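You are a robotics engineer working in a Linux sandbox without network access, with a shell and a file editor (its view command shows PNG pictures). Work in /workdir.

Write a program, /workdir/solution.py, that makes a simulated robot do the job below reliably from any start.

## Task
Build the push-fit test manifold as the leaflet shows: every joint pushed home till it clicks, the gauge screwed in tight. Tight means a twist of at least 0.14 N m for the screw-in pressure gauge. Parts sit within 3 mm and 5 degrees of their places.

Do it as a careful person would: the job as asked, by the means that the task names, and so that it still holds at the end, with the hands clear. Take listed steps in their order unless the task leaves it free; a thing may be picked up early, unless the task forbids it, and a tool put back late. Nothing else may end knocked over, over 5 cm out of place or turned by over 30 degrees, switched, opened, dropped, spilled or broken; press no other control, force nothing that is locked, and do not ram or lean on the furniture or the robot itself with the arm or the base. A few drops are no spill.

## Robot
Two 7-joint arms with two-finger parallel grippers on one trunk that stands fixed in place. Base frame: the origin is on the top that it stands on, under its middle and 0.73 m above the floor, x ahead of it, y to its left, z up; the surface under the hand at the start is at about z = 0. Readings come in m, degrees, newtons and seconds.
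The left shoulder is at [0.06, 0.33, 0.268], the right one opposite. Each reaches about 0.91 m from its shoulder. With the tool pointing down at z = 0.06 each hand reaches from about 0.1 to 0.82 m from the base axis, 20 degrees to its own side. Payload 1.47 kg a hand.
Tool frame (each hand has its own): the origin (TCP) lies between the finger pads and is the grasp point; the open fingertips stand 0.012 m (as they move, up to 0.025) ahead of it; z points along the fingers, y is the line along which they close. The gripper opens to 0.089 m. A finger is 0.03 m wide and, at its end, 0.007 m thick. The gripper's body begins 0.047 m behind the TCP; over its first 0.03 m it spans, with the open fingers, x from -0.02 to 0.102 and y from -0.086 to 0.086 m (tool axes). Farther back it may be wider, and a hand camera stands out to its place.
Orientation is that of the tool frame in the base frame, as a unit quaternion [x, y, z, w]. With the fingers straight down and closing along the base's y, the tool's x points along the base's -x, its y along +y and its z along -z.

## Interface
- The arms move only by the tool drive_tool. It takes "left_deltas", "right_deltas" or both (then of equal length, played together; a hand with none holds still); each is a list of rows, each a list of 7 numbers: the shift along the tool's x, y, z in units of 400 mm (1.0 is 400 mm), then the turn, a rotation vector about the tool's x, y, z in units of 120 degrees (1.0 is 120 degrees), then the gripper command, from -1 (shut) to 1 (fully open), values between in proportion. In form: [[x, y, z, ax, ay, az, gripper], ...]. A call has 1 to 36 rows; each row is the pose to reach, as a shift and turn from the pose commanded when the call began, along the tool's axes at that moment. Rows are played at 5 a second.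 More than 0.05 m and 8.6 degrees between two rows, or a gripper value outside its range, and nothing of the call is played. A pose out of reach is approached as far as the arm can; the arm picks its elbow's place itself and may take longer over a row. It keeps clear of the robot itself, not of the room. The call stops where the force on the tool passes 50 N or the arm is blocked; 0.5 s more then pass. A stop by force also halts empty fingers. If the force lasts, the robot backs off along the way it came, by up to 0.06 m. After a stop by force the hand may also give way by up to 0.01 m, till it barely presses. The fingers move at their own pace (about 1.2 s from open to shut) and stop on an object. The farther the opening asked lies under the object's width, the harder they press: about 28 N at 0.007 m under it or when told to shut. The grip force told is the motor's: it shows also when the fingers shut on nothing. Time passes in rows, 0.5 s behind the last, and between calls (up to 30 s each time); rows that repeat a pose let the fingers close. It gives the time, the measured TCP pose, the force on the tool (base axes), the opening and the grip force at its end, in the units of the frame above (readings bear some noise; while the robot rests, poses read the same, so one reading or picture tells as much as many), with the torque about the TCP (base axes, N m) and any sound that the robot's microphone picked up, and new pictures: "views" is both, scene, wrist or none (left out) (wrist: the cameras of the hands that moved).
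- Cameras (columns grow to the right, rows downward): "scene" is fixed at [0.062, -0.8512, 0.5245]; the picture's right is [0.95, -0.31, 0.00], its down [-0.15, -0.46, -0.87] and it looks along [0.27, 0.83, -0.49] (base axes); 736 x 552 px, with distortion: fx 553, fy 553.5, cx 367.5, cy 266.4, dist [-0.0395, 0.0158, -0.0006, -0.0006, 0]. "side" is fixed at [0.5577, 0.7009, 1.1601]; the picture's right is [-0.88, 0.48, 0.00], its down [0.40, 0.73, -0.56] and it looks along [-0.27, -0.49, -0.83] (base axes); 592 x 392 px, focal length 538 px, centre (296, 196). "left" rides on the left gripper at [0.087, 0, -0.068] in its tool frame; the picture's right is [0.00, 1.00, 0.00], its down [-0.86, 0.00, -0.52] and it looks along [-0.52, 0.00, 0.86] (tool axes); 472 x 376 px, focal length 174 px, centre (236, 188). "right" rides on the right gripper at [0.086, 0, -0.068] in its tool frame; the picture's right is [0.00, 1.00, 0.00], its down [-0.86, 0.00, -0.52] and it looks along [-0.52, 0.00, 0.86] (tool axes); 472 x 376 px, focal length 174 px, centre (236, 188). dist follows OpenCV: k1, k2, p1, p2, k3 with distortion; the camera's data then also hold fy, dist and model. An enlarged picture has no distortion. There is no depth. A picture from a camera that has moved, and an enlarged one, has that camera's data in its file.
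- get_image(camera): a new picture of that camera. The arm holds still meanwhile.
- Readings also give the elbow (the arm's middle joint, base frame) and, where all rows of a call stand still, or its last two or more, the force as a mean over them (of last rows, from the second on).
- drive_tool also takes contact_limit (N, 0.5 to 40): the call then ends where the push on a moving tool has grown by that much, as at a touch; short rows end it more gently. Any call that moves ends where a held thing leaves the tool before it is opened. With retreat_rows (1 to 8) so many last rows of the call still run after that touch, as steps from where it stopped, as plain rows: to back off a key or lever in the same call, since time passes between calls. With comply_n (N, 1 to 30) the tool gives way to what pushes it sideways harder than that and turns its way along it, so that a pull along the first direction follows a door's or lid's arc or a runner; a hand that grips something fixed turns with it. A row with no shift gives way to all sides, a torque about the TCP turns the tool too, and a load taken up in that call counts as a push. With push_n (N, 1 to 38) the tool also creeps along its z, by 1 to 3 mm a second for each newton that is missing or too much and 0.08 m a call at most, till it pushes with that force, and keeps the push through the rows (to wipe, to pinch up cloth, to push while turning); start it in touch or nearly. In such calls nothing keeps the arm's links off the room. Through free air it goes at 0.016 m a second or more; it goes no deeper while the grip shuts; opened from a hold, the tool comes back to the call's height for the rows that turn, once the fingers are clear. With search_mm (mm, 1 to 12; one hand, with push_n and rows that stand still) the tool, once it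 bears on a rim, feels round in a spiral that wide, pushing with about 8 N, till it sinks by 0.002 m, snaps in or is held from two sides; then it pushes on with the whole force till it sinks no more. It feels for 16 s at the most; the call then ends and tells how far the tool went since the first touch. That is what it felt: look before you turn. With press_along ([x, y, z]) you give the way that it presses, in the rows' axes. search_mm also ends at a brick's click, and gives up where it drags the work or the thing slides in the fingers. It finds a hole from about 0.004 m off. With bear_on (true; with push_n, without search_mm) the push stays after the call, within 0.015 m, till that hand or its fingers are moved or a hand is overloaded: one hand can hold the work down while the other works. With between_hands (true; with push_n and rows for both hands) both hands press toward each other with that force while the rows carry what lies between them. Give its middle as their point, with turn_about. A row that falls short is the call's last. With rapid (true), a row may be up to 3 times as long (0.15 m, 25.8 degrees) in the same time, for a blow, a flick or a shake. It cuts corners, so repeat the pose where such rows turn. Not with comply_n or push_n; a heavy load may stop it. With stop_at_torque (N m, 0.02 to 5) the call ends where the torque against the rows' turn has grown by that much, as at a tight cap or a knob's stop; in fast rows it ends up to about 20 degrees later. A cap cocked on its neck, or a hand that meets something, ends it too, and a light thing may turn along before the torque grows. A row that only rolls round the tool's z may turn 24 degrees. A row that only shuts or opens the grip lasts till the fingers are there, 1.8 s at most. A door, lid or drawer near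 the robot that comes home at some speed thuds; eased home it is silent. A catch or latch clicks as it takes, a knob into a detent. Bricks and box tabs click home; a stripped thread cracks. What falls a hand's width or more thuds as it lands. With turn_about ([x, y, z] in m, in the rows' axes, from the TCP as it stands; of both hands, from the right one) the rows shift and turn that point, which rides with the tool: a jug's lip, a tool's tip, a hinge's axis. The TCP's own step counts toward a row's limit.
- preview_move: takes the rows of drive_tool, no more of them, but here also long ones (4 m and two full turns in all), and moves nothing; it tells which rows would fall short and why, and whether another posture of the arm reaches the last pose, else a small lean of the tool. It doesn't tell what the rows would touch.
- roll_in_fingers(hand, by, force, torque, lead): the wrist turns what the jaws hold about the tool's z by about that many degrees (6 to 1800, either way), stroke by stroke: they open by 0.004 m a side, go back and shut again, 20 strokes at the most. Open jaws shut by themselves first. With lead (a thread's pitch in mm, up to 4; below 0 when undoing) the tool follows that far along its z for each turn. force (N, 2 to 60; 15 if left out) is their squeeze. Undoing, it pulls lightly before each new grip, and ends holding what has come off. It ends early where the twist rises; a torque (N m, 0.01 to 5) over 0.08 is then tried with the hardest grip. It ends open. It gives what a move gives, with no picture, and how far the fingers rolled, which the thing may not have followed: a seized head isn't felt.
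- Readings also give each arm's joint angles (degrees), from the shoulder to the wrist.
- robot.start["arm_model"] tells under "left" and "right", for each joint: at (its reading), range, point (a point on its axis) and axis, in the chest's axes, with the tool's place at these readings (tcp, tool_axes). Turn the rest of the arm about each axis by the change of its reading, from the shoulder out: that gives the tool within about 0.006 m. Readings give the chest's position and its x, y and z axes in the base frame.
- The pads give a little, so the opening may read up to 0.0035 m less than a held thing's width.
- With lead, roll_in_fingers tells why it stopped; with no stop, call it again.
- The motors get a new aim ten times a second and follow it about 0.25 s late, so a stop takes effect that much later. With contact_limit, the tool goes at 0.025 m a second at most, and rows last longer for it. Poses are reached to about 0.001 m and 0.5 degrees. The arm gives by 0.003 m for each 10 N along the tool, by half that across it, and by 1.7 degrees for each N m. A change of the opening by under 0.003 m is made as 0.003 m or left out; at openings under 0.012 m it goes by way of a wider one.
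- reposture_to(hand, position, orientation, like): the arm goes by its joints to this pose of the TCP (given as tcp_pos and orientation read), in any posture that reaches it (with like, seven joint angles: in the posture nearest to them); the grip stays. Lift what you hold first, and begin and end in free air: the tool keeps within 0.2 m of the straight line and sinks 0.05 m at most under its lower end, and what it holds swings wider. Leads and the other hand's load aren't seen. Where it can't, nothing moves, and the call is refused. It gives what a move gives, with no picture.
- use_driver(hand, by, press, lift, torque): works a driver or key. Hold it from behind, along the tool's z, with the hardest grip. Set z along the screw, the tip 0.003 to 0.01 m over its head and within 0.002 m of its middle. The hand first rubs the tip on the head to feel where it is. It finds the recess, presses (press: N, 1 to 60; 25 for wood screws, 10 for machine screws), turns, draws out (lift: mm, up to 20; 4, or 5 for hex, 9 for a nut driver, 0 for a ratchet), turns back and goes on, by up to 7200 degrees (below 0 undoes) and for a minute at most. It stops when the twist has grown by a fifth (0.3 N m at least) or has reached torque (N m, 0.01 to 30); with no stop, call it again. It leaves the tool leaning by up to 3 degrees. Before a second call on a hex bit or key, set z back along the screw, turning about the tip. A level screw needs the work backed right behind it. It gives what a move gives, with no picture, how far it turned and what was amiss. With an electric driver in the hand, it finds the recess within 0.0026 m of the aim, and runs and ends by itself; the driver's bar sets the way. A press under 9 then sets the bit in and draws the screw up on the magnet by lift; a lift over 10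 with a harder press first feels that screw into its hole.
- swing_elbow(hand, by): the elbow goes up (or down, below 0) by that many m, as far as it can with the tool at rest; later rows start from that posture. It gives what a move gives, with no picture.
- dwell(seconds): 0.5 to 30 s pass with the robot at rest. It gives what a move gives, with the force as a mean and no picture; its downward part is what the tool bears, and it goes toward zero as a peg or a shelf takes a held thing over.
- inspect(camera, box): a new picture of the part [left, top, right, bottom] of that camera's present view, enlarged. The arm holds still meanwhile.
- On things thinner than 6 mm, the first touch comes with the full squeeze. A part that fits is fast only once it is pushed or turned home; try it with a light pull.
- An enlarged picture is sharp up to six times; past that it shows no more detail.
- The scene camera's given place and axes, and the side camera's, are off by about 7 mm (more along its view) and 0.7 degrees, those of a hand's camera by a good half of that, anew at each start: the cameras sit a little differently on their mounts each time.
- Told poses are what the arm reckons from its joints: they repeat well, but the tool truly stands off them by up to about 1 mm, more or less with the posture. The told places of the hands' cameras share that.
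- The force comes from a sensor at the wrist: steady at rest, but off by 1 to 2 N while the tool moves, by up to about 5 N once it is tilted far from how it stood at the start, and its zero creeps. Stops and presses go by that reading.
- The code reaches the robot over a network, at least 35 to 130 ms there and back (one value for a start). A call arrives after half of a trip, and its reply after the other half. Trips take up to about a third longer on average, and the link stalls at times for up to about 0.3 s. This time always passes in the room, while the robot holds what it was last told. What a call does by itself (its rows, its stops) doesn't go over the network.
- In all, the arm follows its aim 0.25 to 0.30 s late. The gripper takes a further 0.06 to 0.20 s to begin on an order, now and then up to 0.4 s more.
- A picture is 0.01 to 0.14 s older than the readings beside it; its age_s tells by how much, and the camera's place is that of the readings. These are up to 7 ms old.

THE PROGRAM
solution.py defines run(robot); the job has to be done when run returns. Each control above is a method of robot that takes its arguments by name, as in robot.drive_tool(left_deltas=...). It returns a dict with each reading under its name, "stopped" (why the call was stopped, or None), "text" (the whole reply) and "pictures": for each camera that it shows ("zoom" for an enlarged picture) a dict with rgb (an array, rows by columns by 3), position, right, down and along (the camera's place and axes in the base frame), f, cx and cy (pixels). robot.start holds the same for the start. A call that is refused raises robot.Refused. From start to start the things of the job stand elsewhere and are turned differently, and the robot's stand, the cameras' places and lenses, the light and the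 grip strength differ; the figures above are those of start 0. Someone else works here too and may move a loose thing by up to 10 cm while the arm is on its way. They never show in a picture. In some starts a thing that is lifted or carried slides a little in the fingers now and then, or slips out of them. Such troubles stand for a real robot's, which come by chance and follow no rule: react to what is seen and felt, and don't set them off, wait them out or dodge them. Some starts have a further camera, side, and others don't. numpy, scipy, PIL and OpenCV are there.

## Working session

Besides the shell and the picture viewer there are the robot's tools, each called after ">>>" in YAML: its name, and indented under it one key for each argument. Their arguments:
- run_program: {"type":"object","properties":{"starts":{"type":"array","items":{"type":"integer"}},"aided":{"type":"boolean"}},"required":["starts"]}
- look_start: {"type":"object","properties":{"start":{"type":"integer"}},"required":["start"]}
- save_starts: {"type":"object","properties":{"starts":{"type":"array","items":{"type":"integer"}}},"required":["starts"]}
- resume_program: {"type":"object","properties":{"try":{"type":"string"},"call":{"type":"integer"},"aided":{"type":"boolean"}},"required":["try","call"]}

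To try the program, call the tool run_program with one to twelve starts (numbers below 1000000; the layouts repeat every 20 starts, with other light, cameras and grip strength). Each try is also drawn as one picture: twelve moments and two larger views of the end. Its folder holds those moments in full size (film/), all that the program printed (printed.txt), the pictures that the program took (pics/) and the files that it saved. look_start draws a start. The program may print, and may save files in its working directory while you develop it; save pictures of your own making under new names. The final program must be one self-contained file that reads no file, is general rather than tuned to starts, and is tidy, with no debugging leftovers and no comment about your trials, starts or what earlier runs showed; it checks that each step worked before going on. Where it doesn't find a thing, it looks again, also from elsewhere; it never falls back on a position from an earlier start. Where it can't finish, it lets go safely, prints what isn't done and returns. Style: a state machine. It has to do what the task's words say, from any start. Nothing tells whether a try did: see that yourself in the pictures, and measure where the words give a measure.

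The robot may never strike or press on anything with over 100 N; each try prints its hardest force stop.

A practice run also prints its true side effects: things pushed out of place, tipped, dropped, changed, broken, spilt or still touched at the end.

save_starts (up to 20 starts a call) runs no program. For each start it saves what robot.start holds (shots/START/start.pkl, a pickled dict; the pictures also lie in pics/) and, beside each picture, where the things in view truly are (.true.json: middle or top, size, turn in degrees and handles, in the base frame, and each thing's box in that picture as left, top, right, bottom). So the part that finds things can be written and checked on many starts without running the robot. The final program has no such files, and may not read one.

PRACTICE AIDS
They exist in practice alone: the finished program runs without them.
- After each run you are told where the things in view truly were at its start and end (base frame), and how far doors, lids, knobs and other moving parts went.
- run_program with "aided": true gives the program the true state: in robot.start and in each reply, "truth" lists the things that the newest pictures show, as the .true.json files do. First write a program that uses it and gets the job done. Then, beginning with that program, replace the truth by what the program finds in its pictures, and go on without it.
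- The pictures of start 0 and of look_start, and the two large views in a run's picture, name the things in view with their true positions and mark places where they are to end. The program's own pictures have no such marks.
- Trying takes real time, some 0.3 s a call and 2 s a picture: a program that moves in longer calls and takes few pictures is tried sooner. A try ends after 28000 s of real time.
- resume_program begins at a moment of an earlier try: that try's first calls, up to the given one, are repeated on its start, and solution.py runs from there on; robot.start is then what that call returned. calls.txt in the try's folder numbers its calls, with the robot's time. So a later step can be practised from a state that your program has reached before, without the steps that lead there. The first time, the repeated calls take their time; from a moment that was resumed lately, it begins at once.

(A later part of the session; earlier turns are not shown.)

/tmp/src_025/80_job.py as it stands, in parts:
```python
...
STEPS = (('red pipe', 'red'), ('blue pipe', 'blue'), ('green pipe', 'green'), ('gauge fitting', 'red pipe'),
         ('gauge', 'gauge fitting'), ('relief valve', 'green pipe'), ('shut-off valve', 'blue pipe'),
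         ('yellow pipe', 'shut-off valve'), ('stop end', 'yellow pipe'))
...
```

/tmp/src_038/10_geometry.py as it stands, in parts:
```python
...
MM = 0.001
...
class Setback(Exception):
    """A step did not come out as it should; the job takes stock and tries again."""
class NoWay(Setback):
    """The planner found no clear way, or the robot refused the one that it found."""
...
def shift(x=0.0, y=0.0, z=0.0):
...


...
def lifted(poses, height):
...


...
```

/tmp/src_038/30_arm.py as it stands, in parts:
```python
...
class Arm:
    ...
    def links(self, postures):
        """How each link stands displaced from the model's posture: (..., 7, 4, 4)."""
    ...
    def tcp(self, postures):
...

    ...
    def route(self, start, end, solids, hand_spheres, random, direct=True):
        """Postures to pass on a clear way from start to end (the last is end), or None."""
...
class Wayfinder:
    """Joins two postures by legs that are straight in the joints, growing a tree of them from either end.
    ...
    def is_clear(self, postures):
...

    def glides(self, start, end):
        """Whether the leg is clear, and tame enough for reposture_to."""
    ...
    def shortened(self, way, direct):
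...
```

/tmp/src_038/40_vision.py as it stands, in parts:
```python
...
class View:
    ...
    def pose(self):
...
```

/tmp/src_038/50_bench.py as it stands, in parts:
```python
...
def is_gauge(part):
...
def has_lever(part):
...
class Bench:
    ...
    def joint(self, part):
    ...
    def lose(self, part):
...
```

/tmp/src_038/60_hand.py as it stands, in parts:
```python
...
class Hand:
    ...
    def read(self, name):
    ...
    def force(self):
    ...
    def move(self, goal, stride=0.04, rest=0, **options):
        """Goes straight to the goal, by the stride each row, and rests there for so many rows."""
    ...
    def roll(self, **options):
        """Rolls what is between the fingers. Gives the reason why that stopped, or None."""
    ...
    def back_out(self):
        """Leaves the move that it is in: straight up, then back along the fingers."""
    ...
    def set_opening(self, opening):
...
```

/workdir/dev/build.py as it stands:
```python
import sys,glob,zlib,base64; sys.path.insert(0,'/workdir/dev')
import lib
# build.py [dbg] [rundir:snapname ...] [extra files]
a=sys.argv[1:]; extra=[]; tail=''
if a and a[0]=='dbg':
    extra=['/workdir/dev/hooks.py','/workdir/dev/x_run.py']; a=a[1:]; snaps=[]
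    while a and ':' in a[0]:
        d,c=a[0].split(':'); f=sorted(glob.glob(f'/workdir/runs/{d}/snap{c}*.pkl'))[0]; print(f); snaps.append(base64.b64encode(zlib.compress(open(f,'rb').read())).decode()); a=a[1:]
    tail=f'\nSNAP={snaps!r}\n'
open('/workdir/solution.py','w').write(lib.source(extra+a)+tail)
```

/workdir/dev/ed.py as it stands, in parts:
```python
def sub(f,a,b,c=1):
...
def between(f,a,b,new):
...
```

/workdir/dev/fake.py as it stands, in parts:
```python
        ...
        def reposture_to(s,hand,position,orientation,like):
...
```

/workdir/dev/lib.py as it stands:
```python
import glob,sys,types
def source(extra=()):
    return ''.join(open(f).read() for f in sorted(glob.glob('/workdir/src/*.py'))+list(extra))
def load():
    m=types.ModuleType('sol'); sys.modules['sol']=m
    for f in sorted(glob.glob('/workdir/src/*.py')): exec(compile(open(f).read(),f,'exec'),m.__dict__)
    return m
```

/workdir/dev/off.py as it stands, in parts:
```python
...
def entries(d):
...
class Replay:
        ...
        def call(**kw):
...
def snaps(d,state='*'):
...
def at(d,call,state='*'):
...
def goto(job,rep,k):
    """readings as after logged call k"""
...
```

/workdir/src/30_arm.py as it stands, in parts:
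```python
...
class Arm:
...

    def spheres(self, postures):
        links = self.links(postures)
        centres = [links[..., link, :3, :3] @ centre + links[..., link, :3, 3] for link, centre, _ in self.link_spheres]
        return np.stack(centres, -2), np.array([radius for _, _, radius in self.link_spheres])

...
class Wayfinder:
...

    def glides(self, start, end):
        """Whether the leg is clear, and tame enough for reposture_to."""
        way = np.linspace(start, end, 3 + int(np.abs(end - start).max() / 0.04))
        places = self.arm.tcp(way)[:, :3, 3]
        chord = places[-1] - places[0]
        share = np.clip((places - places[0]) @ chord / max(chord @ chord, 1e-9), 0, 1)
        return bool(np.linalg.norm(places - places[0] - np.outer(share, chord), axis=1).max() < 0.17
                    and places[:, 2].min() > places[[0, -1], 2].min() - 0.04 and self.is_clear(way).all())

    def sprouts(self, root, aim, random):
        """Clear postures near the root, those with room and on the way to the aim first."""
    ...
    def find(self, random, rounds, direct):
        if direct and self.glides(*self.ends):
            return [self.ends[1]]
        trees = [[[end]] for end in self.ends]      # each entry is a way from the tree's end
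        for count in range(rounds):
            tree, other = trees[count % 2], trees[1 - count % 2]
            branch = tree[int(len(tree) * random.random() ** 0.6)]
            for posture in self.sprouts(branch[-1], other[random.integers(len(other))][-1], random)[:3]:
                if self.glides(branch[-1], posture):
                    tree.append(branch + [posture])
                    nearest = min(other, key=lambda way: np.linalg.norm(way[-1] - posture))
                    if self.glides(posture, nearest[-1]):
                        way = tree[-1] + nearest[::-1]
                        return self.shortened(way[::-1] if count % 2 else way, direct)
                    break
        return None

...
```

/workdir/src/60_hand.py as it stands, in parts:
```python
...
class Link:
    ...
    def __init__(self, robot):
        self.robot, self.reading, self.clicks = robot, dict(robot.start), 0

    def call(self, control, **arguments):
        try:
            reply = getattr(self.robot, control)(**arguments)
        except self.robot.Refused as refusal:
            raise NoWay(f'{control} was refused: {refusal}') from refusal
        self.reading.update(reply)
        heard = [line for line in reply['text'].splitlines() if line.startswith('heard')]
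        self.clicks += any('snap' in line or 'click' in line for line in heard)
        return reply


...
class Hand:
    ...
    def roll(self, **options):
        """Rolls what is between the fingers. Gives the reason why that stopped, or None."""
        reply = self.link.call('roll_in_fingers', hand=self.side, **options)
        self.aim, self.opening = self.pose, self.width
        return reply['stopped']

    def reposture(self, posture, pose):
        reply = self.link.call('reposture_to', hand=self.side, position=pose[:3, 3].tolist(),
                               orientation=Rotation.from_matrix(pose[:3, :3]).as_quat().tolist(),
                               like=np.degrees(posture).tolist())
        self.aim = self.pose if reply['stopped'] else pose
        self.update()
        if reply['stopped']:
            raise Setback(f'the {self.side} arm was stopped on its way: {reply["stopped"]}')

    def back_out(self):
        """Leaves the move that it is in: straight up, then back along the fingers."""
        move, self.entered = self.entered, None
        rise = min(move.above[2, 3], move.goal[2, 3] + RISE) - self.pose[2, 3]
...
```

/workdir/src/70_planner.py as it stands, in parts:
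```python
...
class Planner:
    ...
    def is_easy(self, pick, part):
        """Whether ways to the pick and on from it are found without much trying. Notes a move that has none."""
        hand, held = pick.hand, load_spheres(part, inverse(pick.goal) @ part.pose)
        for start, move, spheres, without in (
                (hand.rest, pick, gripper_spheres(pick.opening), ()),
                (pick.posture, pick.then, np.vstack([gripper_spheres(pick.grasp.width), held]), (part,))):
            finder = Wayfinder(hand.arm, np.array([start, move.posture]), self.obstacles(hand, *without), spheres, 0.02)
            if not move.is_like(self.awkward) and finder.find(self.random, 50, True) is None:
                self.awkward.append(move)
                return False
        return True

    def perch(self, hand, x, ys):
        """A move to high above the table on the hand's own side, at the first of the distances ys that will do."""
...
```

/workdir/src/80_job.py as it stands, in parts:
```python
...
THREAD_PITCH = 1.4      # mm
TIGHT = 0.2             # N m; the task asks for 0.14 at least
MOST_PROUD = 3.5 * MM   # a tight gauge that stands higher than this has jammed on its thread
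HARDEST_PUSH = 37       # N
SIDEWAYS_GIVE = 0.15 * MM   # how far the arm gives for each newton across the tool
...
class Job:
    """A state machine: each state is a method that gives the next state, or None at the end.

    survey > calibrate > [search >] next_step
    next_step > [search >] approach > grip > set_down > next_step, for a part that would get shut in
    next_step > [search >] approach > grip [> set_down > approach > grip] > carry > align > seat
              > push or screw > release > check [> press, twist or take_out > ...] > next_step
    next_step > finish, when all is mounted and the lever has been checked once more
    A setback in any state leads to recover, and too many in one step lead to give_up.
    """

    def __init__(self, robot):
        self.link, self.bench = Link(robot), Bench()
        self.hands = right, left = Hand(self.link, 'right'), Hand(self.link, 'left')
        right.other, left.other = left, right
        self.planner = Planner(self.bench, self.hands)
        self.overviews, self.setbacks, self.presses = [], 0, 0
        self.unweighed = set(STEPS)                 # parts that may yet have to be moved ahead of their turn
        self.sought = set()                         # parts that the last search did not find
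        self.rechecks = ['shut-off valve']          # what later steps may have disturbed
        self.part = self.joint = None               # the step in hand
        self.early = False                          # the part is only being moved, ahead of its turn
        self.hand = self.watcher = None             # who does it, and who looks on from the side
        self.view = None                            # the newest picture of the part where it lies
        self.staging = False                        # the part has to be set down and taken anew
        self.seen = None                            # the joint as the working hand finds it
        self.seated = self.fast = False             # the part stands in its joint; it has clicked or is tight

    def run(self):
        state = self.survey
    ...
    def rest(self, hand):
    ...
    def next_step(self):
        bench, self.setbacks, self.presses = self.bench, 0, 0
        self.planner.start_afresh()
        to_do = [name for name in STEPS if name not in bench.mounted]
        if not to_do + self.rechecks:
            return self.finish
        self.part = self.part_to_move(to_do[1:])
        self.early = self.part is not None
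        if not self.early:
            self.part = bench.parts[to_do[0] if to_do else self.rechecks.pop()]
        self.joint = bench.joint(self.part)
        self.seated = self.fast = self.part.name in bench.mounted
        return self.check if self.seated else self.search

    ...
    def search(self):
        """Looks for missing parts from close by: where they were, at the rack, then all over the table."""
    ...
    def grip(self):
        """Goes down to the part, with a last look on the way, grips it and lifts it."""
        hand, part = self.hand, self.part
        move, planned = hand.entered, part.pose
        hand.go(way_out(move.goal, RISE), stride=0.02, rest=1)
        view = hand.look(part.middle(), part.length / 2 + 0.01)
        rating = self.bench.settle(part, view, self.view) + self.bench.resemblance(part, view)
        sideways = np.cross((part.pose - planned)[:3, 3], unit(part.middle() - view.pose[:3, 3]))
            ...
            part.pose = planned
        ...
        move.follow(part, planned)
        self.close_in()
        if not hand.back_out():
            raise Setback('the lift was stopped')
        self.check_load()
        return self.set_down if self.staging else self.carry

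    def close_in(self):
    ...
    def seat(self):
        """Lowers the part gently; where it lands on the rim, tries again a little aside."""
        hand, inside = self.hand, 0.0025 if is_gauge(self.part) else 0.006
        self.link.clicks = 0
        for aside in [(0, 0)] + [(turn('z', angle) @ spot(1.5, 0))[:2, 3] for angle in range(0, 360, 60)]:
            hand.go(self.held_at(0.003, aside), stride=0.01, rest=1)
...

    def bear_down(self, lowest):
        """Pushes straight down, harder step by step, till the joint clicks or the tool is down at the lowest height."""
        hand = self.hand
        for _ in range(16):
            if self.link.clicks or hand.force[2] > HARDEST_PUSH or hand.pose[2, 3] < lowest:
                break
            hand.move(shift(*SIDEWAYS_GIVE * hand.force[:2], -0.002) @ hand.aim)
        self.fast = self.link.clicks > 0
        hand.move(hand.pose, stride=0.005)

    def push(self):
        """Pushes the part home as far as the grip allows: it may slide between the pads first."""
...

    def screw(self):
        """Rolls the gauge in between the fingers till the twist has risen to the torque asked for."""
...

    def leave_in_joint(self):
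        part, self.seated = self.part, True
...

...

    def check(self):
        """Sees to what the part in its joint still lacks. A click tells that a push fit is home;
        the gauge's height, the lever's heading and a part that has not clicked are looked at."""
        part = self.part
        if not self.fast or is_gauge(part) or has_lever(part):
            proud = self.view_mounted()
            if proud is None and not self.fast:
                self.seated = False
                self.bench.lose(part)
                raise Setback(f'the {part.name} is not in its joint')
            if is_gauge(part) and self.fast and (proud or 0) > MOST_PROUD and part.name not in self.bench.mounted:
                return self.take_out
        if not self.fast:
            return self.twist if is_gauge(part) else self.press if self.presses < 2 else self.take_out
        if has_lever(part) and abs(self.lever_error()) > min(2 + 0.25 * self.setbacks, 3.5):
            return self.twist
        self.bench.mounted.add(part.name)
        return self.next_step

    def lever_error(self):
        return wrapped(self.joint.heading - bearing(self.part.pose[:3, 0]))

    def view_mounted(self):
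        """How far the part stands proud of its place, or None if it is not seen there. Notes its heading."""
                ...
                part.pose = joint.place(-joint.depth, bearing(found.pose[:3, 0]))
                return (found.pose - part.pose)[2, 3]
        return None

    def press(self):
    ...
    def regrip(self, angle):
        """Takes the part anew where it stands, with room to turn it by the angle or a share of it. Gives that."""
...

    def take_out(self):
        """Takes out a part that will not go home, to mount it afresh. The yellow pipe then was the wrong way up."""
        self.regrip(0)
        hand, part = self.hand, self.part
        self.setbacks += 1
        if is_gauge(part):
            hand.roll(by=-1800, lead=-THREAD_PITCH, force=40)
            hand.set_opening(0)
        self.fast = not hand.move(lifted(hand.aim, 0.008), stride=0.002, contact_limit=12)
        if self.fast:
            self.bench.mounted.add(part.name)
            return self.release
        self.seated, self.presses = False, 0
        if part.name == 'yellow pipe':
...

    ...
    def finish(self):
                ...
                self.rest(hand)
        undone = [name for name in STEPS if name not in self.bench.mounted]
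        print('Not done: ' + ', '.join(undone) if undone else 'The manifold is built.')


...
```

```bash
cd /workdir; python - <<'E'
import glob,re
out=[]
for f in sorted(glob.glob('runs/0[234]*/log.txt')):
    t=open(f).read()
    rs=re.findall(r"roll_ \w 0 \{'by': (-?\d+).*?fingers rolled: (-?[\d.]+).*?(stopped: [^']*)?['\]]*$",t,re.M)
    if not rs: continue
    tot=sum(float(r[1]) for r in rs if int(r[0])>0)
    m=re.search(r"== check gauge call.*?fit \d+ gauge support ([\d.]+) moved \[.*?\] \[.*?\] at \[(.*?)\]",t,re.S)
    pr=(m[1],round(float(m[2].split()[2])-192,1)) if m else None
    if not 1350<tot<1460 or any(int(r[0])<0 for r in rs) or (pr and pr[1]>2.4): print(f[5:17],tot,[(r[1],r[2][9:60]) for r in rs],pr)
    out.append(tot)
import numpy as np
print(len(out),np.percentile(out,[0,5,25,50,75,95,100]))
E
grep -h -A3 "'by': -1800" runs/03[67]*/log.txt | cut -c1-420; python - <<'E'
import sys; sys.path.insert(0,'/workdir/dev')
from off import *
E=entries('040_start256'); print({k:v for k,v in E[284][2].items() if not k.startswith(('left','right','chest','text'))})
E
```

```text
031_start144 1423.0 [('1210.0', ''), ('213.0', 'the twist at the wrist rose to the torque asked for')] ('0.58', 2.6)
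032_start161 1432.0 [('980.0', ''), ('452.0', 'the twist at the wrist rose to the torque asked for')] ('0.67', 2.5)
032_start171 1422.0 [('1030.0', ''), ('392.0', 'the twist at the wrist rose to the torque asked for')] ('0.64', 2.6)
036_start202 2026.0 [('600.0', ''), ('-951.0', ''), ('1030.0', ''), ('396.0', 'the twist at the wrist rose to the torque asked for')] ('0.49', 6.2)
036_start207 2028.0 [('600.0', ''), ('-760.0', 'it has come off its thread and is still held'), ('1060.0', ''), ('368.0', 'the twist at the wrist rose to the torque asked for')] ('0.62', 4.0)
036_start216 2014.0 [('600.0', ''), ('-849.0', ''), ('960.0', ''), ('454.0', 'the twist at the wrist rose to the torque asked for')] ('0.51', 4.2)
036_start219 2039.0 [('600.0', ''), ('-730.0', 'it has come off its thread and is still held'), ('990.0', ''), ('449.0', 'the twist at the wrist rose to the torque asked for')] ('0.61', 4.0)
038_start231 1426.0 [('1030.0', ''), ('396.0', 'the twist at the wrist rose to the torque asked for')] ('0.60', 2.5)
039_start244 1430.0 [('1030.0', ''), ('400.0', 'the twist at the wrist rose to the torque asked for')] ('0.58', 2.6)
039_start245 1425.0 [('1100.0', ''), ('325.0', 'the twist at the wrist rose to the torque asked for')] ('0.63', 2.5)
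040_start254 1417.0 [('980.0', ''), ('437.0', 'the twist at the wrist rose to the torque asked for')] ('0.59', 2.9)
040_start256 1418.0 [('1030.0', ''), ('388.0', 'the twist at the wrist rose to the torque asked for'), ('-870.0', '')] ('0.59', 3.8)
80 [1380.   1397.65 1415.   1423.   1432.   1469.65 2039.  ]
264 roll_ r 0 {'by': -1800, 'lead': -1.4, 'force': 40} t 539.2 [265.3   0.3 232.6] F [-0.4  0.1  0.1] T [-0.01 -0.08  0.  ] w 0.0729 0.1   ['fingers rolled: -951.0', 'strokes: 6']
265 drive r 1  t 541.2 [265.4   0.3 232.8] F [-0.6 -0.1  0.5] T [ 0.01 -0.1   0.01] w 0.0492 27.1   
266 drive r 5 {'contact_limit': 12} t 542.9 [265.8   0.8 240.4] F [-0.1  0.1 -0.7] T [ 0.   -0.03  0.  ] w 0.0492 27.4   
267 drive r 4  t 544.3 [265.6   0.4 263.4] F [-0.4  0.  -0.6] T [ 0.01 -0.07  0.01] w 0.0492 27.3   
--
244 roll_ r 0 {'by': -1800, 'lead': -1.4, 'force': 40} t 491.2 [265.2 -50.3 235.9] F [ 0.2 -0.1 -0.8] T [ 0.03 -0.01 -0.03] w 0.0496 27.4  it has come off its thread and is still held ['fingers rolled: -760.0', 'strokes: 5', 'stopped: it has come off its thread and is still held']
245 drive r 1  t 492.1 [265.1 -50.3 235.8] F [ 0.2  0.1 -1. ] T [ 0.    0.   -0.03] w 0.0496 27.7   
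246 drive r 5 {'contact_limit': 12} t 493.8 [265.2 -50.3 244. ] F [ 0.2  0.1 -0.9] T [-0.02  0.02 -0.02] w 0.0496 27.4   
247 drive r 3  t 495.1 [264.7 -50.1 263. ] F [ 0.3  0.5 -0.9] T [-0.06  0.03 -0.02] w 0.0496 27.5   
--
272 roll_ r 0 {'by': -1800, 'lead': -1.4, 'force': 40} t 559.6 [214.7  -0.5 237.7] F [-0.2  0.2  0.2] T [-0.02 -0.06  0.  ] w 0.0728 0.1   ['fingers rolled: -849.0', 'strokes: 7']
273 drive r 1  t 561.5 [214.7  -0.5 237.8] F [-0.3  0.2  0.5] T [-0.04 -0.06  0.  ] w 0.0488 27.3   
274 drive r 5 {'contact_limit': 12} t 563.1 [214.9  -0.4 245.8] F [-0.1  0.1 -0.4] T [-0.01 -0.02  0.  ] w 0.0488 27.1   
275 drive r 3  t 564.3 [214.9  -0.5 263.1] F [-0.1  0.1 -0.5] T [-0.01 -0.04  0.  ] w 0.0488 27.6   
--
278 roll_ r 0 {'by': -1800, 'lead': -1.4, 'force': 40} t 527.5 [315.3  50.2 235.4] F [ 0.   0.5 -0.8] T [-0.07  0.01  0.02] w 0.0496 26.8  it has come off its thread and is still held ['fingers rolled: -730.0', 'strokes: 5', 'stopped: it has come off its thread and is still held']
279 drive r 1  t 528.3 [315.4  50.2 235.6] F [ 0.3  0.3 -0.9] T [-0.05  0.06  0.01] w 0.0496 27.2   
280 drive r 5 {'contact_limit': 12} t 529.9 [315.3  50.4 243.5] F [ 0.   0.3 -0.8] T [-0.05  0.01  0.01] w 0.0496 27.6   
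281 drive r 3  t 531.1 [315.4  50.4 263.3] F [ 0.1  0.2 -0.6] T [-0.03  0.02  0.01] w 0.0496 27.1   
{'stopped': 'the twist at the wrist rose to the torque asked for', 'clock': 544.5, 'fingers rolled': 388.0, 'strokes': 5, 'pictures': {}}
```

```bash
cd /workdir; grep -n "^!!\|^==" runs/040_start254/log.txt | sed -n '/yellow/,$p' | cut -c1-200 | head -60; cat dev/x_wrong.py
```

```text
85:== search yellow pipe call 77
86:== approach yellow pipe call 77
99:!! setback no way to take the yellow pipe
100:== recover yellow pipe call 84
102:== search yellow pipe call 85
113:== approach yellow pipe call 97
114:!! setback no way to take the yellow pipe
115:== recover yellow pipe call 97
118:== search yellow pipe call 99
130:== approach yellow pipe call 112
131:!! setback no way to take the yellow pipe
132:== recover yellow pipe call 112
135:== search yellow pipe call 114
147:== approach yellow pipe call 127
148:!! setback no way to take the yellow pipe
149:== recover yellow pipe call 127
152:== search yellow pipe call 129
164:== approach yellow pipe call 142
165:!! setback no way to take the yellow pipe
166:== give_up yellow pipe call 142
169:== next_step yellow pipe call 144
170:== search red pipe call 144
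182:== approach red pipe call 157
192:== grip red pipe call 165 pitch -15 [-6.  0. 99.] cost 1.28 right
204:== carry red pipe call 173
211:== align red pipe call 178
226:== seat red pipe call 183
231:== push red pipe call 185
244:== release red pipe call 191
247:== check red pipe call 193
248:== next_step red pipe call 193
249:== search blue pipe call 193
250:== approach blue pipe call 193
262:== grip blue pipe call 202 pitch 0 [-0.  0. 51.] cost 0.14 right
274:== carry blue pipe call 210
281:== align blue pipe call 215
296:== seat blue pipe call 220
301:== push blue pipe call 222
314:== release blue pipe call 228
317:== check blue pipe call 230
318:== next_step blue pipe call 230
319:== search green pipe call 230
320:== approach green pipe call 230
332:== grip green pipe call 239 pitch -15 [-6.  0. 68.] cost 0.63 right
344:== carry green pipe call 247
352:== align green pipe call 253
367:== seat green pipe call 258
372:== push green pipe call 260
385:== release green pipe call 266
388:== check green pipe call 268
389:== next_step green pipe call 268
390:== search gauge fitting call 268
391:== approach gauge fitting call 268
413:== grip gauge fitting call 279 pitch -90 [-13.   0.  10.] cost 0.55 left
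425:== carry gauge fitting call 287
433:== align gauge fitting call 293
448:== seat gauge fitting call 298
453:== push gauge fitting call 300
466:== release gauge fitting call 306
469:== check gauge fitting call 308

_conf=Bench.confirm; _inj={'yellow':True,'gauge':False}
def _conf_wrong(b,part,view,leniency=0.0):
    if part.name=='yellow pipe' and _inj['yellow'] and _inj.get('flipped'):
        part.pose=part.reversed()
    r=_conf(b,part,view,leniency)
    if r and part.name=='yellow pipe' and _inj['yellow']:
        part.pose=part.reversed(); _inj['flipped']=True
    return r
Bench.confirm=_conf_wrong
_take=Job.take_out
def _take_out(job):
    if job.part.name=='yellow pipe': _inj['yellow']=False
    return _take(job)
Job.take_out=_take_out
_screw=Job.screw
def _screw_short(job):
    if not _inj['gauge']: return _screw(job)
    _inj['gauge']=False
    job.rest(job.hand.other); job.leave_in_joint()
    job.hand.roll(by=600, lead=THREAD_PITCH, torque=TIGHT, force=25); job.fast=True
    return job.release
Job.screw=_screw_short
```

```bash
cd /workdir; sed -n 84,100p runs/040_start254/log.txt | cut -c1-220; grep -n "^== \(grip\|set_down\|approach\) yellow" runs/040_start254/log.txt | tail -4; grep -c . runs/040_start254/calls.txt; tail -1 runs/040_start254/calls.txt
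```

```text
== next_step gauge call 77
== search yellow pipe call 77
== approach yellow pipe call 77
78 repos l 0  t 145.5 [219.4 520.1 430.5] F [0.3 0.1 0.2] T [ 0.    0.03 -0.01] w 0.066 0.1 [-44 -29   0 109  -7 112 150]  
79 drive l 1  t 146.4 [219.7 520.  430.5] F [0.1 0.  0.2] T [ 0.02  0.   -0.01] w 0.066 0.1   
80 drive r 1  t 148.1 [ 220.  -519.9  430.4] F [ 0.5  0.1 -0.1] T [-0.01  0.08  0.  ] w 0.0348 0.0   
81 repos r 0  t 151.0 [503.9 -18.4 476.2] F [0.6 0.1 0.1] T [-0.01  0.08  0.  ] w 0.0348 0.0 [  6  24  49  51 -20 106 119]  
82 repos r 0  t 153.1 [213.2 353.1 127. ] F [1.2 0.  0.1] T [0.01 0.15 0.  ] w 0.0348 0.0 [ 62  71  45  29 -27  89  83]  
83 drive r 1  t 154.7 [214.  353.3 127.4] F [ 0.5  0.  -0.3] T [ 0.02  0.07 -0.01] w 0.0348 0.0   
   fit 13 yellow pipe support 0.78 moved [-0.3  0.3  0. ] [-0.  -0.1  0.1] at [215.8 352.4   7.6] lean 90.1
   resemblance 0.56 approach
   fit 14 yellow pipe support 0.78 moved [-0.3 -0.8  0. ] [-0.  -0.1 -2.1] at [215.8 352.4   7.6] lean 90.1
   resemblance 0.56 approach
   fit 15 yellow pipe support 0.67 moved [ 0.4 -0.  -0.2] [-0.  -0.1  0. ] at [156.  354.5   7.4] lean 89.9
   resemblance 0.51 approach
!! setback no way to take the yellow pipe
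== recover yellow pipe call 84
735:== grip yellow pipe call 450 pitch 135 [23.  0. -1.] cost 4.00 left
747:== set_down yellow pipe call 458
762:== approach yellow pipe call 468
769:== grip yellow pipe call 471 pitch -75 [-22.   0.  48.] cost 1.18 left
546
546 988.9 s drive_tool
```

```bash
cd /workdir; cp -r src /tmp/src_040; head -40 dev/t81.py; echo ------; head -40 dev/t75.py; echo -----; cat dev/x_run.py | head -120; cat dev/ed.py
```

```text
from t68 import *
for d in sys.argv[1:]:
    st=int(d.split('start')[1]); T=truth(st); rep=Replay(d,0); job=Job(rep); t=time.time()
    try: job.survey(); job.calibrate()
    except (Done,Setback) as e: print(d,'ERR',repr(e)); continue
    b=job.bench; ref=pickle.load(open(f'/workdir/runs/{d}/poses.pkl','rb'))['poses']
    print(d,[round(1000*np.linalg.norm((x.pose-ref[k])[:3,3]),1) for k,x in b.fixtures.items()],{k[:9]:None if p.pose is None else int(1000*np.linalg.norm((p.middle()-T.get(k,0))[:2])) for k,p in b.parts.items()},list(b.last_seen),'%.0fs'%(time.time()-t),flush=True)
------
from t73 import *
for d in sys.argv[1:]:
    seen=set()
    for n,name,place,ok,mid in cases(d):
        if (name,tuple(place.round(2))) in seen or not(ok or name=='gauge' or d=='034_start192'): continue
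        if name!='gauge' and d!='034_start192': seen.add((name,tuple(place.round(2))))
        try: job,vs=views_of(d,n,place)
        except Exception as e: print(d,n,'skip',repr(e)); continue
        b=job.bench; p=b.parts[name]; p.pose=None; t=time.time()
        r=b.pin_down(p,vs,place); print(d,n,name,'was',ok,mid,'now',r,'rat %.2f sup %.2f'%last[0][:2],carry(last[0][2],p.length/2*UP),last[0][2][:3,2].round(2),'%.0fs'%(time.time()-t),flush=True)
-----

def _rgb(view):
    t=view.tone; g=t[...,2]-(t[...,0]+t[...,1])/3
    return np.clip(np.exp(np.dstack([g+t[...,0],g,g+t[...,1]]))-8,0,255).astype(np.uint8)
def run(robot):
    import os,sys
    rec=Recorder(robot); snap=SNAP and min((pickle.loads(zlib.decompress(base64.b64decode(x))) for x in SNAP),key=lambda x:sum(np.abs(np.array(x['reading'][k])-robot.start[k]).sum() for k in('left_joint angles','right_joint angles','clock')))
    if snap:
        rec.n=snap['n']; rec.start=dict(snap['reading']); rec.start.update({k:v for k,v in robot.start.items() if k!='pictures'}); rec.start['pictures']={s:dict(f=f,cx=c[0],cy=c[1],rgb=np.zeros((376,472,3))) for s,(f,c) in snap['cams'].items()}
    job=Job(rec); G=globals(); fit0=fit; cnt=[0]; os.makedirs('fits',exist_ok=True); state=['']
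    def fit1(pairs,unknowns,others,widths):
        before=[b.pose for _,b in pairs]; r=fit0(pairs,unknowns,others,widths)
        if state[0] in('survey','calibrate') or (pairs[0][1].front==2 and len(unknowns)==1 and isinstance(unknowns[0],GripUnknown)): return r
        return draw(pairs,others,r,before)
    def draw(pairs,others,r,before):
        cnt[0]+=1; ims={}
        for (v,b),s,p0 in zip(pairs,r,before):
            if v.tone.shape[0]>400: continue
            im=ims.setdefault(id(v),_rgb(v)); o=Outline(v,b,list(others),.001)
            if len(o.points):
                for p,u in zip(o.pixels,o.pull(.00035)[1]): im[int(round(p[1])),int(round(p[0]))]=(0,255,0) if u>.5 else (255,0,255)
            if b.front==2 and job.hand.in_tool is not None: rec.note('   in_tool',np.round(job.hand.in_tool[:3,3]*1000,1),np.round(job.hand.in_tool[:3,2],3))
            rec.note('   fit',cnt[0],b.name,'support %.2f'%s,'moved',np.round((b.pose-p0)[:3,3]*1000,1),np.round(rotation_vector(b.pose@inverse(p0)),1),'at',np.round(b.pose[:3,3]*1000,1),'lean %.1f'%lean(b.pose))
        if state[0] in('align','carry','check','exp','grip','approach') and False:
            pickle.dump(([(v.tone.astype(np.float16),v.told,v.lens.correction,v.lens.table,v.focal,v.centre,[(x.name,[(p.corners.astype(np.float32),p.colour) for p in x.pieces],x.pose,x.front) for x in v.scenery],b.name,b.pose,b.front,b.sunk) for v,b in pairs]),open(f'fit{cnt[0]:03d}.pkl','wb'))
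        for k,im in enumerate(ims.values()):
            cv2.putText(im,f'{cnt[0]} {state[0]} '+' '.join('%.2f'%s for s in r),(3,12),0,.45,(255,255,0),1); cv2.imwrite(f'fit{cnt[0]:03d}{"abcdefgh"[k]}.jpg',im[:,:,::-1],[1,95])
        return r
    G['fit']=fit1
    fl0=Hand.find_load
    def fl(h,views,others):
        p0=h.load.pose; r=fl0(h,views,others); prs=[(v,h.load) for v in views]
        os_=[Outline(v,h.load,list(others),.001) for v in views]
        draw(prs,others,[float(o.pull(.00035)[1].sum()/max(len(o.points),20)) for o in os_],[p0]*len(views)); return r
    Hand.find_load=fl
    def wrap(name):
        f=getattr(job,name)
        def g():
            state[0]=name; t=time.process_time(); mv=job.hand and job.hand.entered
            rec.note('==',name,job.part and job.part.name,'call',rec.n,*(('pitch',mv.grasp.pitch,np.round(mv.grasp.pose[:3,3]*1000),'cost %.2f'%mv.cost,mv.hand.side) if name=='grip' else ()))
            pickle.dump(take_snap(job,name,rec.n),open(f'snap{rec.n}_{name}.pkl','wb'))
            try: return f()
            except Setback as e: rec.note('!! setback',e); raise
        g.__name__=name; setattr(job,name,g)
    for name in 'survey calibrate search approach grip set_down take_out carry align seat push release press twist screw check recover give_up finish next_step'.split():
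        if hasattr(job,name): wrap(name)
    pin0=Bench.pin_down
    def pin(b,p,views,place):
        st=state[0]; state[0]='survey'; r=pin0(b,p,views,place); state[0]=st
        rec.note('   pin_down',p.name,np.round(place*1000),r,*((np.round(p.middle()*1000,1),np.round(p.pose[:3,2],2)) if r else ()))
        return r
    Bench.pin_down=pin
    res0=Bench.resemblance
    def res(b,p,v):
        r=res0(b,p,v)
        if state[0]!='survey': rec.note('   resemblance %.2f'%r,state[0])
        return r
    Bench.resemblance=res
    play0=Hand.play
    def play(h,poses,**o):
        r=play0(h,poses,**o)
        if h.load is not None and state[0] in('align','seat','push','exp') and job.seen:
            rec.note('      end-mouth',np.round((h.load.pose[:3,3]-job.seen.mouth)*1000,1),'aimed',np.round(((poses[-1]@h.in_tool)[:3,3]-job.seen.mouth)*1000,1),'lean %.1f'%lean(h.load.pose))
        return r
    Hand.play=play
    if snap:
        put_snap(job,snap); job.survey=getattr(job,snap['state'])
        if 'experiment' in G: state[0]='exp'; job.survey=lambda: experiment(job,rec)
    try: job.run()
    finally:
        pickle.dump(dict(poses={x.name:x.pose for x in job.bench.known()},extent=job.bench.extent,lens=[(h.lens.correction,h.lens.white,h.lens.table) for h in job.hands]),open('poses.pkl','wb'))
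        print('clock',job.link.reading['clock'],'cpu',round(time.process_time()))

import zlib,base64
def _enc(job,v):
    if isinstance(v,Hand): return ('@hand',v.side)
    if isinstance(v,Body): return ('@body',v.name)
    if isinstance(v,(Joint,Grasp,Move)): return ('@obj',type(v).__name__,{k:_enc(job,x) for k,x in v.__dict__.items()})
    return v
def _dec(job,v):
    if isinstance(v,tuple) and len(v) and isinstance(v[0],str):
        if v[0]=='@hand': return job.hands[v[1]=='left']
        if v[0]=='@body': return (job.bench.parts|job.bench.fixtures)[v[1]]
        if v[0]=='@obj': return globals()[v[1]](**{k:_dec(job,x) for k,x in v[2].items()})
    return v
def take_snap(job,state,n):
    b=job.bench
    return dict(state=state,n=n,reading={k:v for k,v in job.link.reading.items() if k!='pictures'},cams={h.side:(h.focal,h.centre) for h in job.hands},clicks=job.link.clicks,
      job={k:_enc(job,v) for k,v in job.__dict__.items() if k not in('link','bench','hands','planner','overviews','view','sought') and not callable(v)},
      bench={k:v for k,v in b.__dict__.items() if k not in('parts','fixtures')},bodies={k:(x.pose,x.sunk,x.front) for k,x in (b.parts|b.fixtures).items()},
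      hands=[({k:_enc(job,v) for k,v in h.__dict__.items() if k not in('link','other','arm','lens')},dict(h.lens.__dict__)) for h in job.hands])
def put_snap(job,s):
    b=job.bench; b.__dict__.update(s['bench']); job.link.clicks=s['clicks']
    for k,(p,su,fr) in s['bodies'].items(): x=(b.parts|b.fixtures)[k]; x.pose,x.sunk,x.front=p,su,fr
    job.__dict__.update({k:_dec(job,v) for k,v in s['job'].items()})
    for h,(d,l) in zip(job.hands,s['hands']): h.__dict__.update({k:_dec(job,v) for k,v in d.items()}); h.lens.__dict__.update(l)
def sub(f,a,b,c=1):
    import glob
    f=glob.glob('/workdir/src/'+f+'*')[0] if f.isdigit() else f
    s=open(f).read(); assert a in s,(f,a); assert c==0 or s.count(a)==1,('many',f,a); open(f,'w').write(s.replace(a,b))
def between(f,a,b,new):
    import glob
    f=glob.glob('/workdir/src/'+f+'*')[0] if f.isdigit() else f
    s=open(f).read(); i=s.index(a); j=s.index(b,i+1) if b else len(s); open(f,'w').write(s[:i]+new+s[j:])
```

```bash
cd /workdir; grep -oh "heard: [a-z, ]*" runs/0*/log.txt | sort | uniq -c; grep -l "heard: [a-z, ]*pop" runs/0*/log.txt; cat src/50_bench.py | sed -n 1,140p
```

```text
      1 heard: pop, pop
      1 heard: pop, pop, thud
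    632 heard: snap
     18 heard: thud
      1 heard: thud, thud
runs/020_start62/log.txt
runs/040_start248/log.txt


# ---------------------------------------------------------------------------
# The bench: where everything is believed to be, and finding it in pictures
# ---------------------------------------------------------------------------

# The leaflet's steps in their order: each part, and the tee or part that it goes into or onto.
STEPS = {'red pipe': 'red', 'blue pipe': 'blue', 'green pipe': 'green', 'gauge fitting': 'red pipe',
         'gauge': 'gauge fitting', 'relief valve': 'green pipe', 'shut-off valve': 'blue pipe',
         'yellow pipe': 'shut-off valve', 'stop end': 'yellow pipe'}
SOCKET_DEPTH, THREAD_DEPTH = 0.020, 0.011
SEARCH_ORDER = ('red pipe', 'green pipe', 'blue pipe', 'gauge', 'shut-off valve', 'relief valve', 'yellow pipe',
                'gauge fitting', 'stop end')
# A small plain part also fits into a piece of these larger ones, though never the other way round.
LOOKALIKES = {'gauge fitting': ('shut-off valve', 'relief valve'),
              'stop end': ('gauge', 'shut-off valve', 'relief valve', 'gauge fitting')}
LIKELY, FAINT = 0.1, -0.05  # the least match scores that count as a sighting, and as worth a closer look


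def is_pipe(part):
    return part.name.endswith('pipe')


def is_gauge(part):
    return part.name == 'gauge'


def has_lever(part):
    return part.name == 'shut-off valve'


def lying(heading):
    return turn('z', heading) @ turn('y', 90)


def cues(part):
    """Colours of which the part shows one however it lies, each with the least area that counts."""
    if is_pipe(part):
        return [(part.name.split()[0], 4e-5)]
    return [('white', 1.5e-4)] + {'gauge': [('brass', 4e-5)], 'relief valve': [('red', 4e-5)]}.get(part.name, [])


@dataclass
class Joint:
    """Where a part goes: the middle of the mouth it meets, and how deep the two overlap when home."""
    host: Body
    mouth: np.ndarray
    depth: float
    heading: float      # of the dots' side, which the shut-off valve's lever must face

    def place(self, height, heading=0.0):
        """The pose of an upright part whose end stands so high above the mouth."""
        return shift(*self.mouth + height * UP) @ turn('z', heading)


class Bench:
    def __init__(self):
        self.parts, self.fixtures = make_parts(), make_fixtures()
        self.extent = np.array([[-0.1, -0.6], [0.65, 0.6]])     # the table's corners, till it has been seen
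        self.surveyed, self.mounted, self.last_seen = False, set(), {}

    def known(self, *without):
        bodies = list(self.fixtures.values()) + list(self.parts.values())
        return [body for body in bodies if body.pose is not None and body not in without]

    def solids(self, *without):
        (_, right), (back, left) = self.extent / MM
        wide, tall = (-2000, 2000), (-100, 2000)
        room = [box(wide, wide, (-100, 0)), box((back, 2000), wide, tall), box((-2000, -330), wide, tall),
                box(wide, (left + 50, 2000), tall), box(wide, (-2000, right - 50), tall)]
        if not self.surveyed:
            room = [box(wide, wide, (-100, 140)), box((380, 2000), (-450, 450), (0, 265)), box((650, 2000), wide, tall)]
        return room + MAST + [solid for body in self.known(*without) for solid in body.placed_solids()]

    def joint(self, part):
        manifold, name = self.fixtures['manifold'], STEPS[part.name]
        if name in TEES:
            host, mouth = manifold, (manifold.pose @ spot(0, TEES[name], TEE_TOP))[:3, 3]
        else:
            host, below = self.parts[name], self.joint(self.parts[name])
            mouth = below.mouth + (host.length - below.depth) * UP
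        return Joint(host, mouth, THREAD_DEPTH if is_gauge(part) else SOCKET_DEPTH, bearing(-manifold.pose[:3, 0]))

    @contextmanager
    def at_turn_of(self, part):
        """The bench as it will be when the steps before this part's are done."""
        earlier = [self.parts[name] for name in list(STEPS)[len(self.mounted):list(STEPS).index(part.name)]]
        poses = [each.pose for each in earlier]
        for each in earlier:
            joint = self.joint(each)
            each.pose = joint.place(-joint.depth, joint.heading)
        try:
            yield
        finally:
            for each, pose in zip(earlier, poses):
                each.pose = pose

    def inland(self, places):
        """How far each place lies from the table's nearest edge."""
        return np.minimum(places[..., :2] - self.extent[0], self.extent[1] - places[..., :2]).min(-1)

    def on_table(self, place):
        return bool(self.inland(place) > 0)

    def over(self, name, place, border=0.0):
        """Whether the place lies over the fixture's base, widened by the border."""
        fixture = self.fixtures[name]
        if fixture.pose is None:
            return False
        base = fixture.placed_solids()[0]
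        return bool((np.abs(carry(inverse(base.pose), place))[:2] < base.half[:2] + border).all())

    def floor(self, place):
        """The height of what a thing at this place rests on."""
        for name in ('board', 'rack', 'manifold'):
            if self.over(name, place):
                base = self.fixtures[name].solids[0]
                return base.pose[2, 3] + base.half[2]
        return 0.0

    def find_table(self, views):
        places = []
        for view in views:
            coarse = (view.shares()[0][::6, ::6] > 0.8).astype(np.uint8)
            coarse &= view.tone[::6, ::6, 1] - view.tone[::6, ::6, 0] > 0.6 * (view.lens.table[1] - view.lens.table[0])
            _, labels, stats, _ = cv2.connectedComponentsWithStats(cv2.erode(coarse, np.ones((3, 3), np.uint8)))
            large = 1 + np.flatnonzero(stats[1:, cv2.CC_STAT_AREA] > 0.03 * coarse.sum())
            places += [view.at_height(6.0 * pixel[::-1], 0)[:2] for pixel in np.argwhere(np.isin(labels, large))[::5]]
        self.extent = np.percentile(places, (0.05, 99.95), axis=0) + [[-0.015], [0.015]]

    def find_fixture(self, name, views):
        """Searches the views for the fixture and fits it. Says whether it was found."""
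        body, sightings = self.fixtures[name], []
        known = self.known(body)
        for view in views:
            if name == 'leaflet':
                places = [(x, y, 0) for x in (0.38, 0.5, 0.62) for y in (-0.24, -0.12, 0, 0.12, 0.24)]
                headings, window, grain = range(-24, 25, 6), 0.07, 0.005
            else:
                cue, area, height = ('red', 6e-5, 0.05) if name == 'manifold' else ('wood', 3e-3, 0.01)
```

```bash
cd /workdir; python - <<'E'
import sys; sys.path.insert(0,'dev')
from ed import *
# --- the elbow rule
sub('30',"""    def glides(self, start, end):
        \"\"\"Whether the leg is clear, and tame enough for reposture_to.\"\"\"
        way = np.linspace(start, end, 3 + int(np.abs(end - start).max() / 0.04))
        places = self.arm.tcp(way)[:, :3, 3]
""","""    def glides(self, start, end):
        \"\"\"Whether the leg is clear, and tame enough for reposture_to, which else takes a way of its own:
        the tool keeps near the straight line and does not dip, and the elbow does not sink below the tool.\"\"\"
        way = np.linspace(start, end, 3 + int(np.abs(end - start).max() / 0.04))
        places, elbows = self.arm.tcp(way)[:, :3, 3], self.arm.elbow(way[[0, -1]])
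""")
sub('30',"""                    and places[:, 2].min() > places[[0, -1], 2].min() - 0.04 and self.is_clear(way).all())
""","""                    and places[:, 2].min() > places[[0, -1], 2].min() - 0.04
                    and elbows[1, 2] > min(elbows[0, 2] - 0.035, places[-1, 2]) and self.is_clear(way).all())
""")
sub('30',"""    def spheres(self, postures):
""","""    def elbow(self, postures):
        return (self.links(postures)[..., 2, :, :] @ np.r_[self.points[3], 1])[..., :3]

    def spheres(self, postures):
""")
sub('30',"""            tree, other = trees[count % 2], trees[1 - count % 2]
""","""            tree, other, order = trees[count % 2], trees[1 - count % 2], (-1) ** count
""")
sub('30',"if self.glides(branch[-1], posture):","if self.glides(*(branch[-1], posture)[::order]):")
sub('30',"""                    if self.glides(posture, nearest[-1]):
                        way = tree[-1] + nearest[::-1]
                        return self.shortened(way[::-1] if count % 2 else way, direct)
""","""                    if self.glides(*(posture, nearest[-1])[::order]):
                        return self.shortened((tree[-1] + nearest[::-1])[::order], direct)
""")
# --- a posture other than the planned one
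sub('60',"""            raise Setback(f'the {self.side} arm was stopped on its way: {reply["stopped"]}')
""","""            raise Setback(f'the {self.side} arm was stopped on its way: {reply["stopped"]}')
        planned, reached = self.arm.spheres(np.array([posture, self.posture]))[0]
        if np.linalg.norm(reached - planned, axis=1).max() > 0.07:
            raise NoWay(f'the {self.side} arm has taken another posture')
""")
sub('60',"""        \"\"\"Rolls what is between the fingers. Gives the reason why that stopped, or None.\"\"\"""",
"""        \"\"\"Rolls what is between the fingers. Gives by how many degrees, and the reason why that stopped or None.\"\"\"""")
sub('60',"        return reply['stopped']\n","        return reply.get('fingers rolled', 0), reply['stopped']\n")
sub('60',"""        self.robot, self.reading, self.clicks = robot, dict(robot.start), 0
""","""        self.robot, self.reading = robot, dict(robot.start)
        self.clicks = self.pops = 0     # a joint clicks as it goes home, and pops as it comes apart
""")
sub('60',"""        self.clicks += any('snap' in line or 'click' in line for line in heard)
""","""        self.clicks += any('snap' in line or 'click' in line for line in heard)
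        self.pops += any('pop' in line for line in heard)
""")
# --- the gauge
sub('80',"""MOST_PROUD = 3.5 * MM   # a tight gauge that stands higher than this has jammed on its thread
""","""LEAST_TURNED = 1150     # degrees; the thread has nearly four turns, so a gauge that is tight sooner has jammed
""")
sub('80',"""        self.part = self.joint = None               # the step in hand
""","""        self.shaken = set()                         # tops of stacks in which a joint may have come apart
        self.part = self.joint = None               # the step in hand
""")
sub('80',"""        self.seated = self.fast = False             # the part stands in its joint; it has clicked or is tight
""","""        self.seated = self.fast = False             # the part stands in its joint; it has clicked or is tight
        self.turned = 0                             # how far the gauge has been screwed in, in degrees
""")
sub('80',"""        if not to_do + self.rechecks:
""","""        if self.link.pops and not to_do:
            self.link.pops, self.shaken = 0, set(STEPS) - set(STEPS.values())
            self.rechecks += sorted(self.shaken)
        if not to_do + self.rechecks:
""")
sub('80',"""        hand, inside = self.hand, 0.0025 if is_gauge(self.part) else 0.006
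        self.link.clicks = 0
""","""        hand, inside = self.hand, 0.0025 if is_gauge(self.part) else 0.006
        self.link.clicks = 0
""")
sub('80',"""    def bear_down(self, lowest):
        \"\"\"Pushes straight down, harder step by step, till the joint clicks or the tool is down at the lowest height.\"\"\"
        hand = self.hand
        for _ in range(16):
            if self.link.clicks or hand.force[2] > HARDEST_PUSH or hand.pose[2, 3] < lowest:
                break
            hand.move(shift(*SIDEWAYS_GIVE * hand.force[:2], -0.002) @ hand.aim)
        self.fast = self.link.clicks > 0
""","""    def bear_down(self, lowest):
        \"\"\"Pushes straight down, harder step by step, till the joint clicks or the tool is down at the lowest height.
        In a shaken stack more joints than one may be open, so a click does not end it there.\"\"\"
        hand = self.hand
        for _ in range(16):
            clicked = self.link.clicks and self.part.name not in self.shaken
            if clicked or hand.force[2] > HARDEST_PUSH or hand.pose[2, 3] < lowest:
                break
            hand.move(shift(*SIDEWAYS_GIVE * hand.force[:2], -0.002) @ hand.aim)
        self.fast |= self.link.clicks > 0
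""")
between('80',"    def screw(self):","    def leave_in_joint",'''    def roll_gauge(self, sense, **options):
        """Rolls the gauge in (1) or out (-1) between the fingers. Gives the reason why that stopped, if any."""
        for _ in range(5):
            angle, stopped = self.hand.roll(by=1800 * sense, lead=THREAD_PITCH * sense, **options)
            self.turned = max(0, self.turned + angle)
            if stopped:
                return stopped
        return ''

    def screw(self):
        """Screws the gauge in till the twist has risen to the torque asked for."""
        with suppress(NoWay):
            self.rest(self.hand.other)
        self.leave_in_joint()
        self.fast = 'torque asked' in self.roll_gauge(1, torque=TIGHT, force=25)
        return self.release

''')
between('80',"    def check(self):","    def lever_error",'''    def check(self):
        """Sees to what the part in its joint still lacks. A click tells that a push fit is home, and twist and turns
        tell that the gauge is; the lever's heading and a part that is not yet fast are looked at."""
        part = self.part
        seen = (has_lever(part) or not self.fast) and self.view_mounted()
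        if not self.fast and not seen:
            self.seated, self.turned = False, 0 if is_gauge(part) else self.turned
            self.bench.lose(part)
            raise Setback(f'the {part.name} is not in its joint')
        if part.name in self.shaken:
            return self.press
        if not self.fast:
            return self.twist if is_gauge(part) else self.press if self.presses < 2 else self.take_out
        if is_gauge(part) and self.turned < LEAST_TURNED:
            return self.take_out
        if has_lever(part) and abs(self.lever_error()) > min(2 + 0.25 * self.setbacks, 3.5):
            return self.twist
        self.bench.mounted.add(part.name)
        return self.next_step

''')
sub('80',"""        \"\"\"How far the part stands proud of its place, or None if it is not seen there. Notes its heading.\"\"\"""",
"""        \"\"\"Whether the part is seen to stand in its joint. Notes its heading.\"\"\"""")
sub('80',"""                return (found.pose - part.pose)[2, 3]
        return None
""","""                return True
        return False
""")
sub('80',"""        hand.back_out()
        if not self.fast:
            self.planner.barred.append(move)
""","""        hand.back_out()
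        self.shaken.discard(self.part.name)
        if not self.fast:
            self.planner.barred.append(move)
""")
between('80',"    def take_out(self):","        self.seated, self.presses = False, 0",'''    def take_out(self):
        """Takes out a part that will not go home, to mount it afresh. The yellow pipe then was the wrong way up."""
        self.regrip(0)
        hand, part = self.hand, self.part
        self.setbacks, self.fast = self.setbacks + 1, False
        if is_gauge(part):
            self.roll_gauge(-1, force=40)
            hand.set_opening(0)
        if not hand.move(lifted(hand.aim, 0.008), stride=0.002, contact_limit=12):
            self.fast = not is_gauge(part)      # a push fit that stands a pull is home after all
            return self.release
''')
sub('80',"""        undone = [name for name in STEPS if name not in self.bench.mounted]
""","""        undone = [name for name in STEPS if name not in self.bench.mounted - self.shaken]
""")
E
grep -n "def take_out" -A24 src/80_job.py
```

```text
489:    def take_out(self):
490-        """Takes out a part that will not go home, to mount it afresh. The yellow pipe then was the wrong way up."""
491-        self.regrip(0)
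492-        hand, part = self.hand, self.part
493-        self.setbacks, self.fast = self.setbacks + 1, False
494-        if is_gauge(part):
495-            self.roll_gauge(-1, force=40)
496-            hand.set_opening(0)
497-        if not hand.move(lifted(hand.aim, 0.008), stride=0.002, contact_limit=12):
498-            self.fast = not is_gauge(part)      # a push fit that stands a pull is home after all
499-            return self.release
500-        self.seated, self.presses = False, 0
501-        if part.name == 'yellow pipe':
502-            hand.in_tool = inverse(hand.pose) @ part.reversed()
503-        hand.back_out()
504-        self.check_load()
505-        return self.set_down
506-
507-    def twist(self):
508-        """Swivels the valve till its lever faces the dots, or goes on screwing the gauge in."""
509-        angle = self.regrip(self.lever_error() * has_lever(self.part))
510-        hand, part, move = self.hand, self.part, self.hand.entered
511-        self.setbacks += 1
512-        if is_gauge(part):
513-            return self.screw
```

```bash
cd /workdir; python - <<'E'
import sys; sys.path.insert(0,'dev')
from ed import *
sub('80',"            self.seated, self.turned = False, 0 if is_gauge(part) else self.turned\n","            self.seated = False\n")
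sub('80',"""0.0025 if is_gauge(self.part) else 0.006
        self.link.clicks = 0
""","""0.0025 if is_gauge(self.part) else 0.006
        self.link.clicks = self.turned = 0
""")
sub('80',"if is_gauge(part) and self.turned < LEAST_TURNED:","if is_gauge(part) and part.name not in self.bench.mounted and self.turned < LEAST_TURNED:")
sub('80',"""    next_step > finish, when all is mounted and the lever has been checked once more
""","""    next_step > check [> press or twist > check] > next_step, once all is mounted: for the valve's lever,
              and for the top of each stack if a joint has been heard to come apart
    next_step > finish
""")
E
cat > dev/t91.py <<'E'
# route finding with the elbow rule, on the travels of logged runs
from off import *
import os
old=Wayfinder.glides
tot=[0,0,0,0]; 
for d in sys.argv[1:]:
    E=entries(d); sn=snaps(d)
    k=1
    while k<len(E):
        if E[k][0]!='reposture_to': k+=1; continue
        j=k
        while j+1<len(E) and E[j+1][0]=='reposture_to' and E[j+1][1]['hand']==E[k][1]['hand']: j+=1
        if j>k and not any(isinstance(E[i][2],str) or E[i][2]['stopped'] for i in range(k,j+1)):
            c,f=[s for s in sn if s[0]<k][-1]
            job,rep=at(d,c,f.split('_',2)[2].split('_',1)[0] if 0 else re.search(r'snap\d+_(\w+)\.pkl',f)[1]); goto(job,rep,k-1)
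            h=job.hands[E[k][1]['hand']=='left']
            solids=job.bench.solids(h.load)+h.other.solids(); t=time.time()
            way=h.arm.route(h.posture,np.radians(E[j][1]['like']),solids,h.spheres(),job.planner.random)
            t=time.time()-t; tot[0]+=1; tot[1]+=way is None; tot[2]+=t; tot[3]+=(len(way) if way else 0)-(j-k+1)
            if way is None or t>4: print(d,k,j-k+1,way and len(way),round(t,1),flush=True)
        k=j+1
print(tot)
E
python dev/build.py dbg; cd dev; time python t91.py 040_start248 040_start256 040_start254 040_start251 038_start226 038_start231 039_start243 039_start244 035_start216
```

```text
[256, 0, 39.29031491279602, -2]
real	1m54.557s
user	1m53.873s
sys	0m0.609s
```

```bash
cd /workdir; cat > dev/x_pop.py <<'E'

def experiment(job,rec):
    job.link.pops=1
    return job.next_step
E
python dev/build.py dbg 040_start248:416_next_step dev/x_pop.py; grep -n "^== next_step" runs/040_start248/log.txt | tail -3
```

```text
/workdir/runs/040_start248/snap416_next_step.pkl
647:== next_step yellow pipe call 378
724:== next_step stop end call 416
732:== next_step shut-off valve call 421
```

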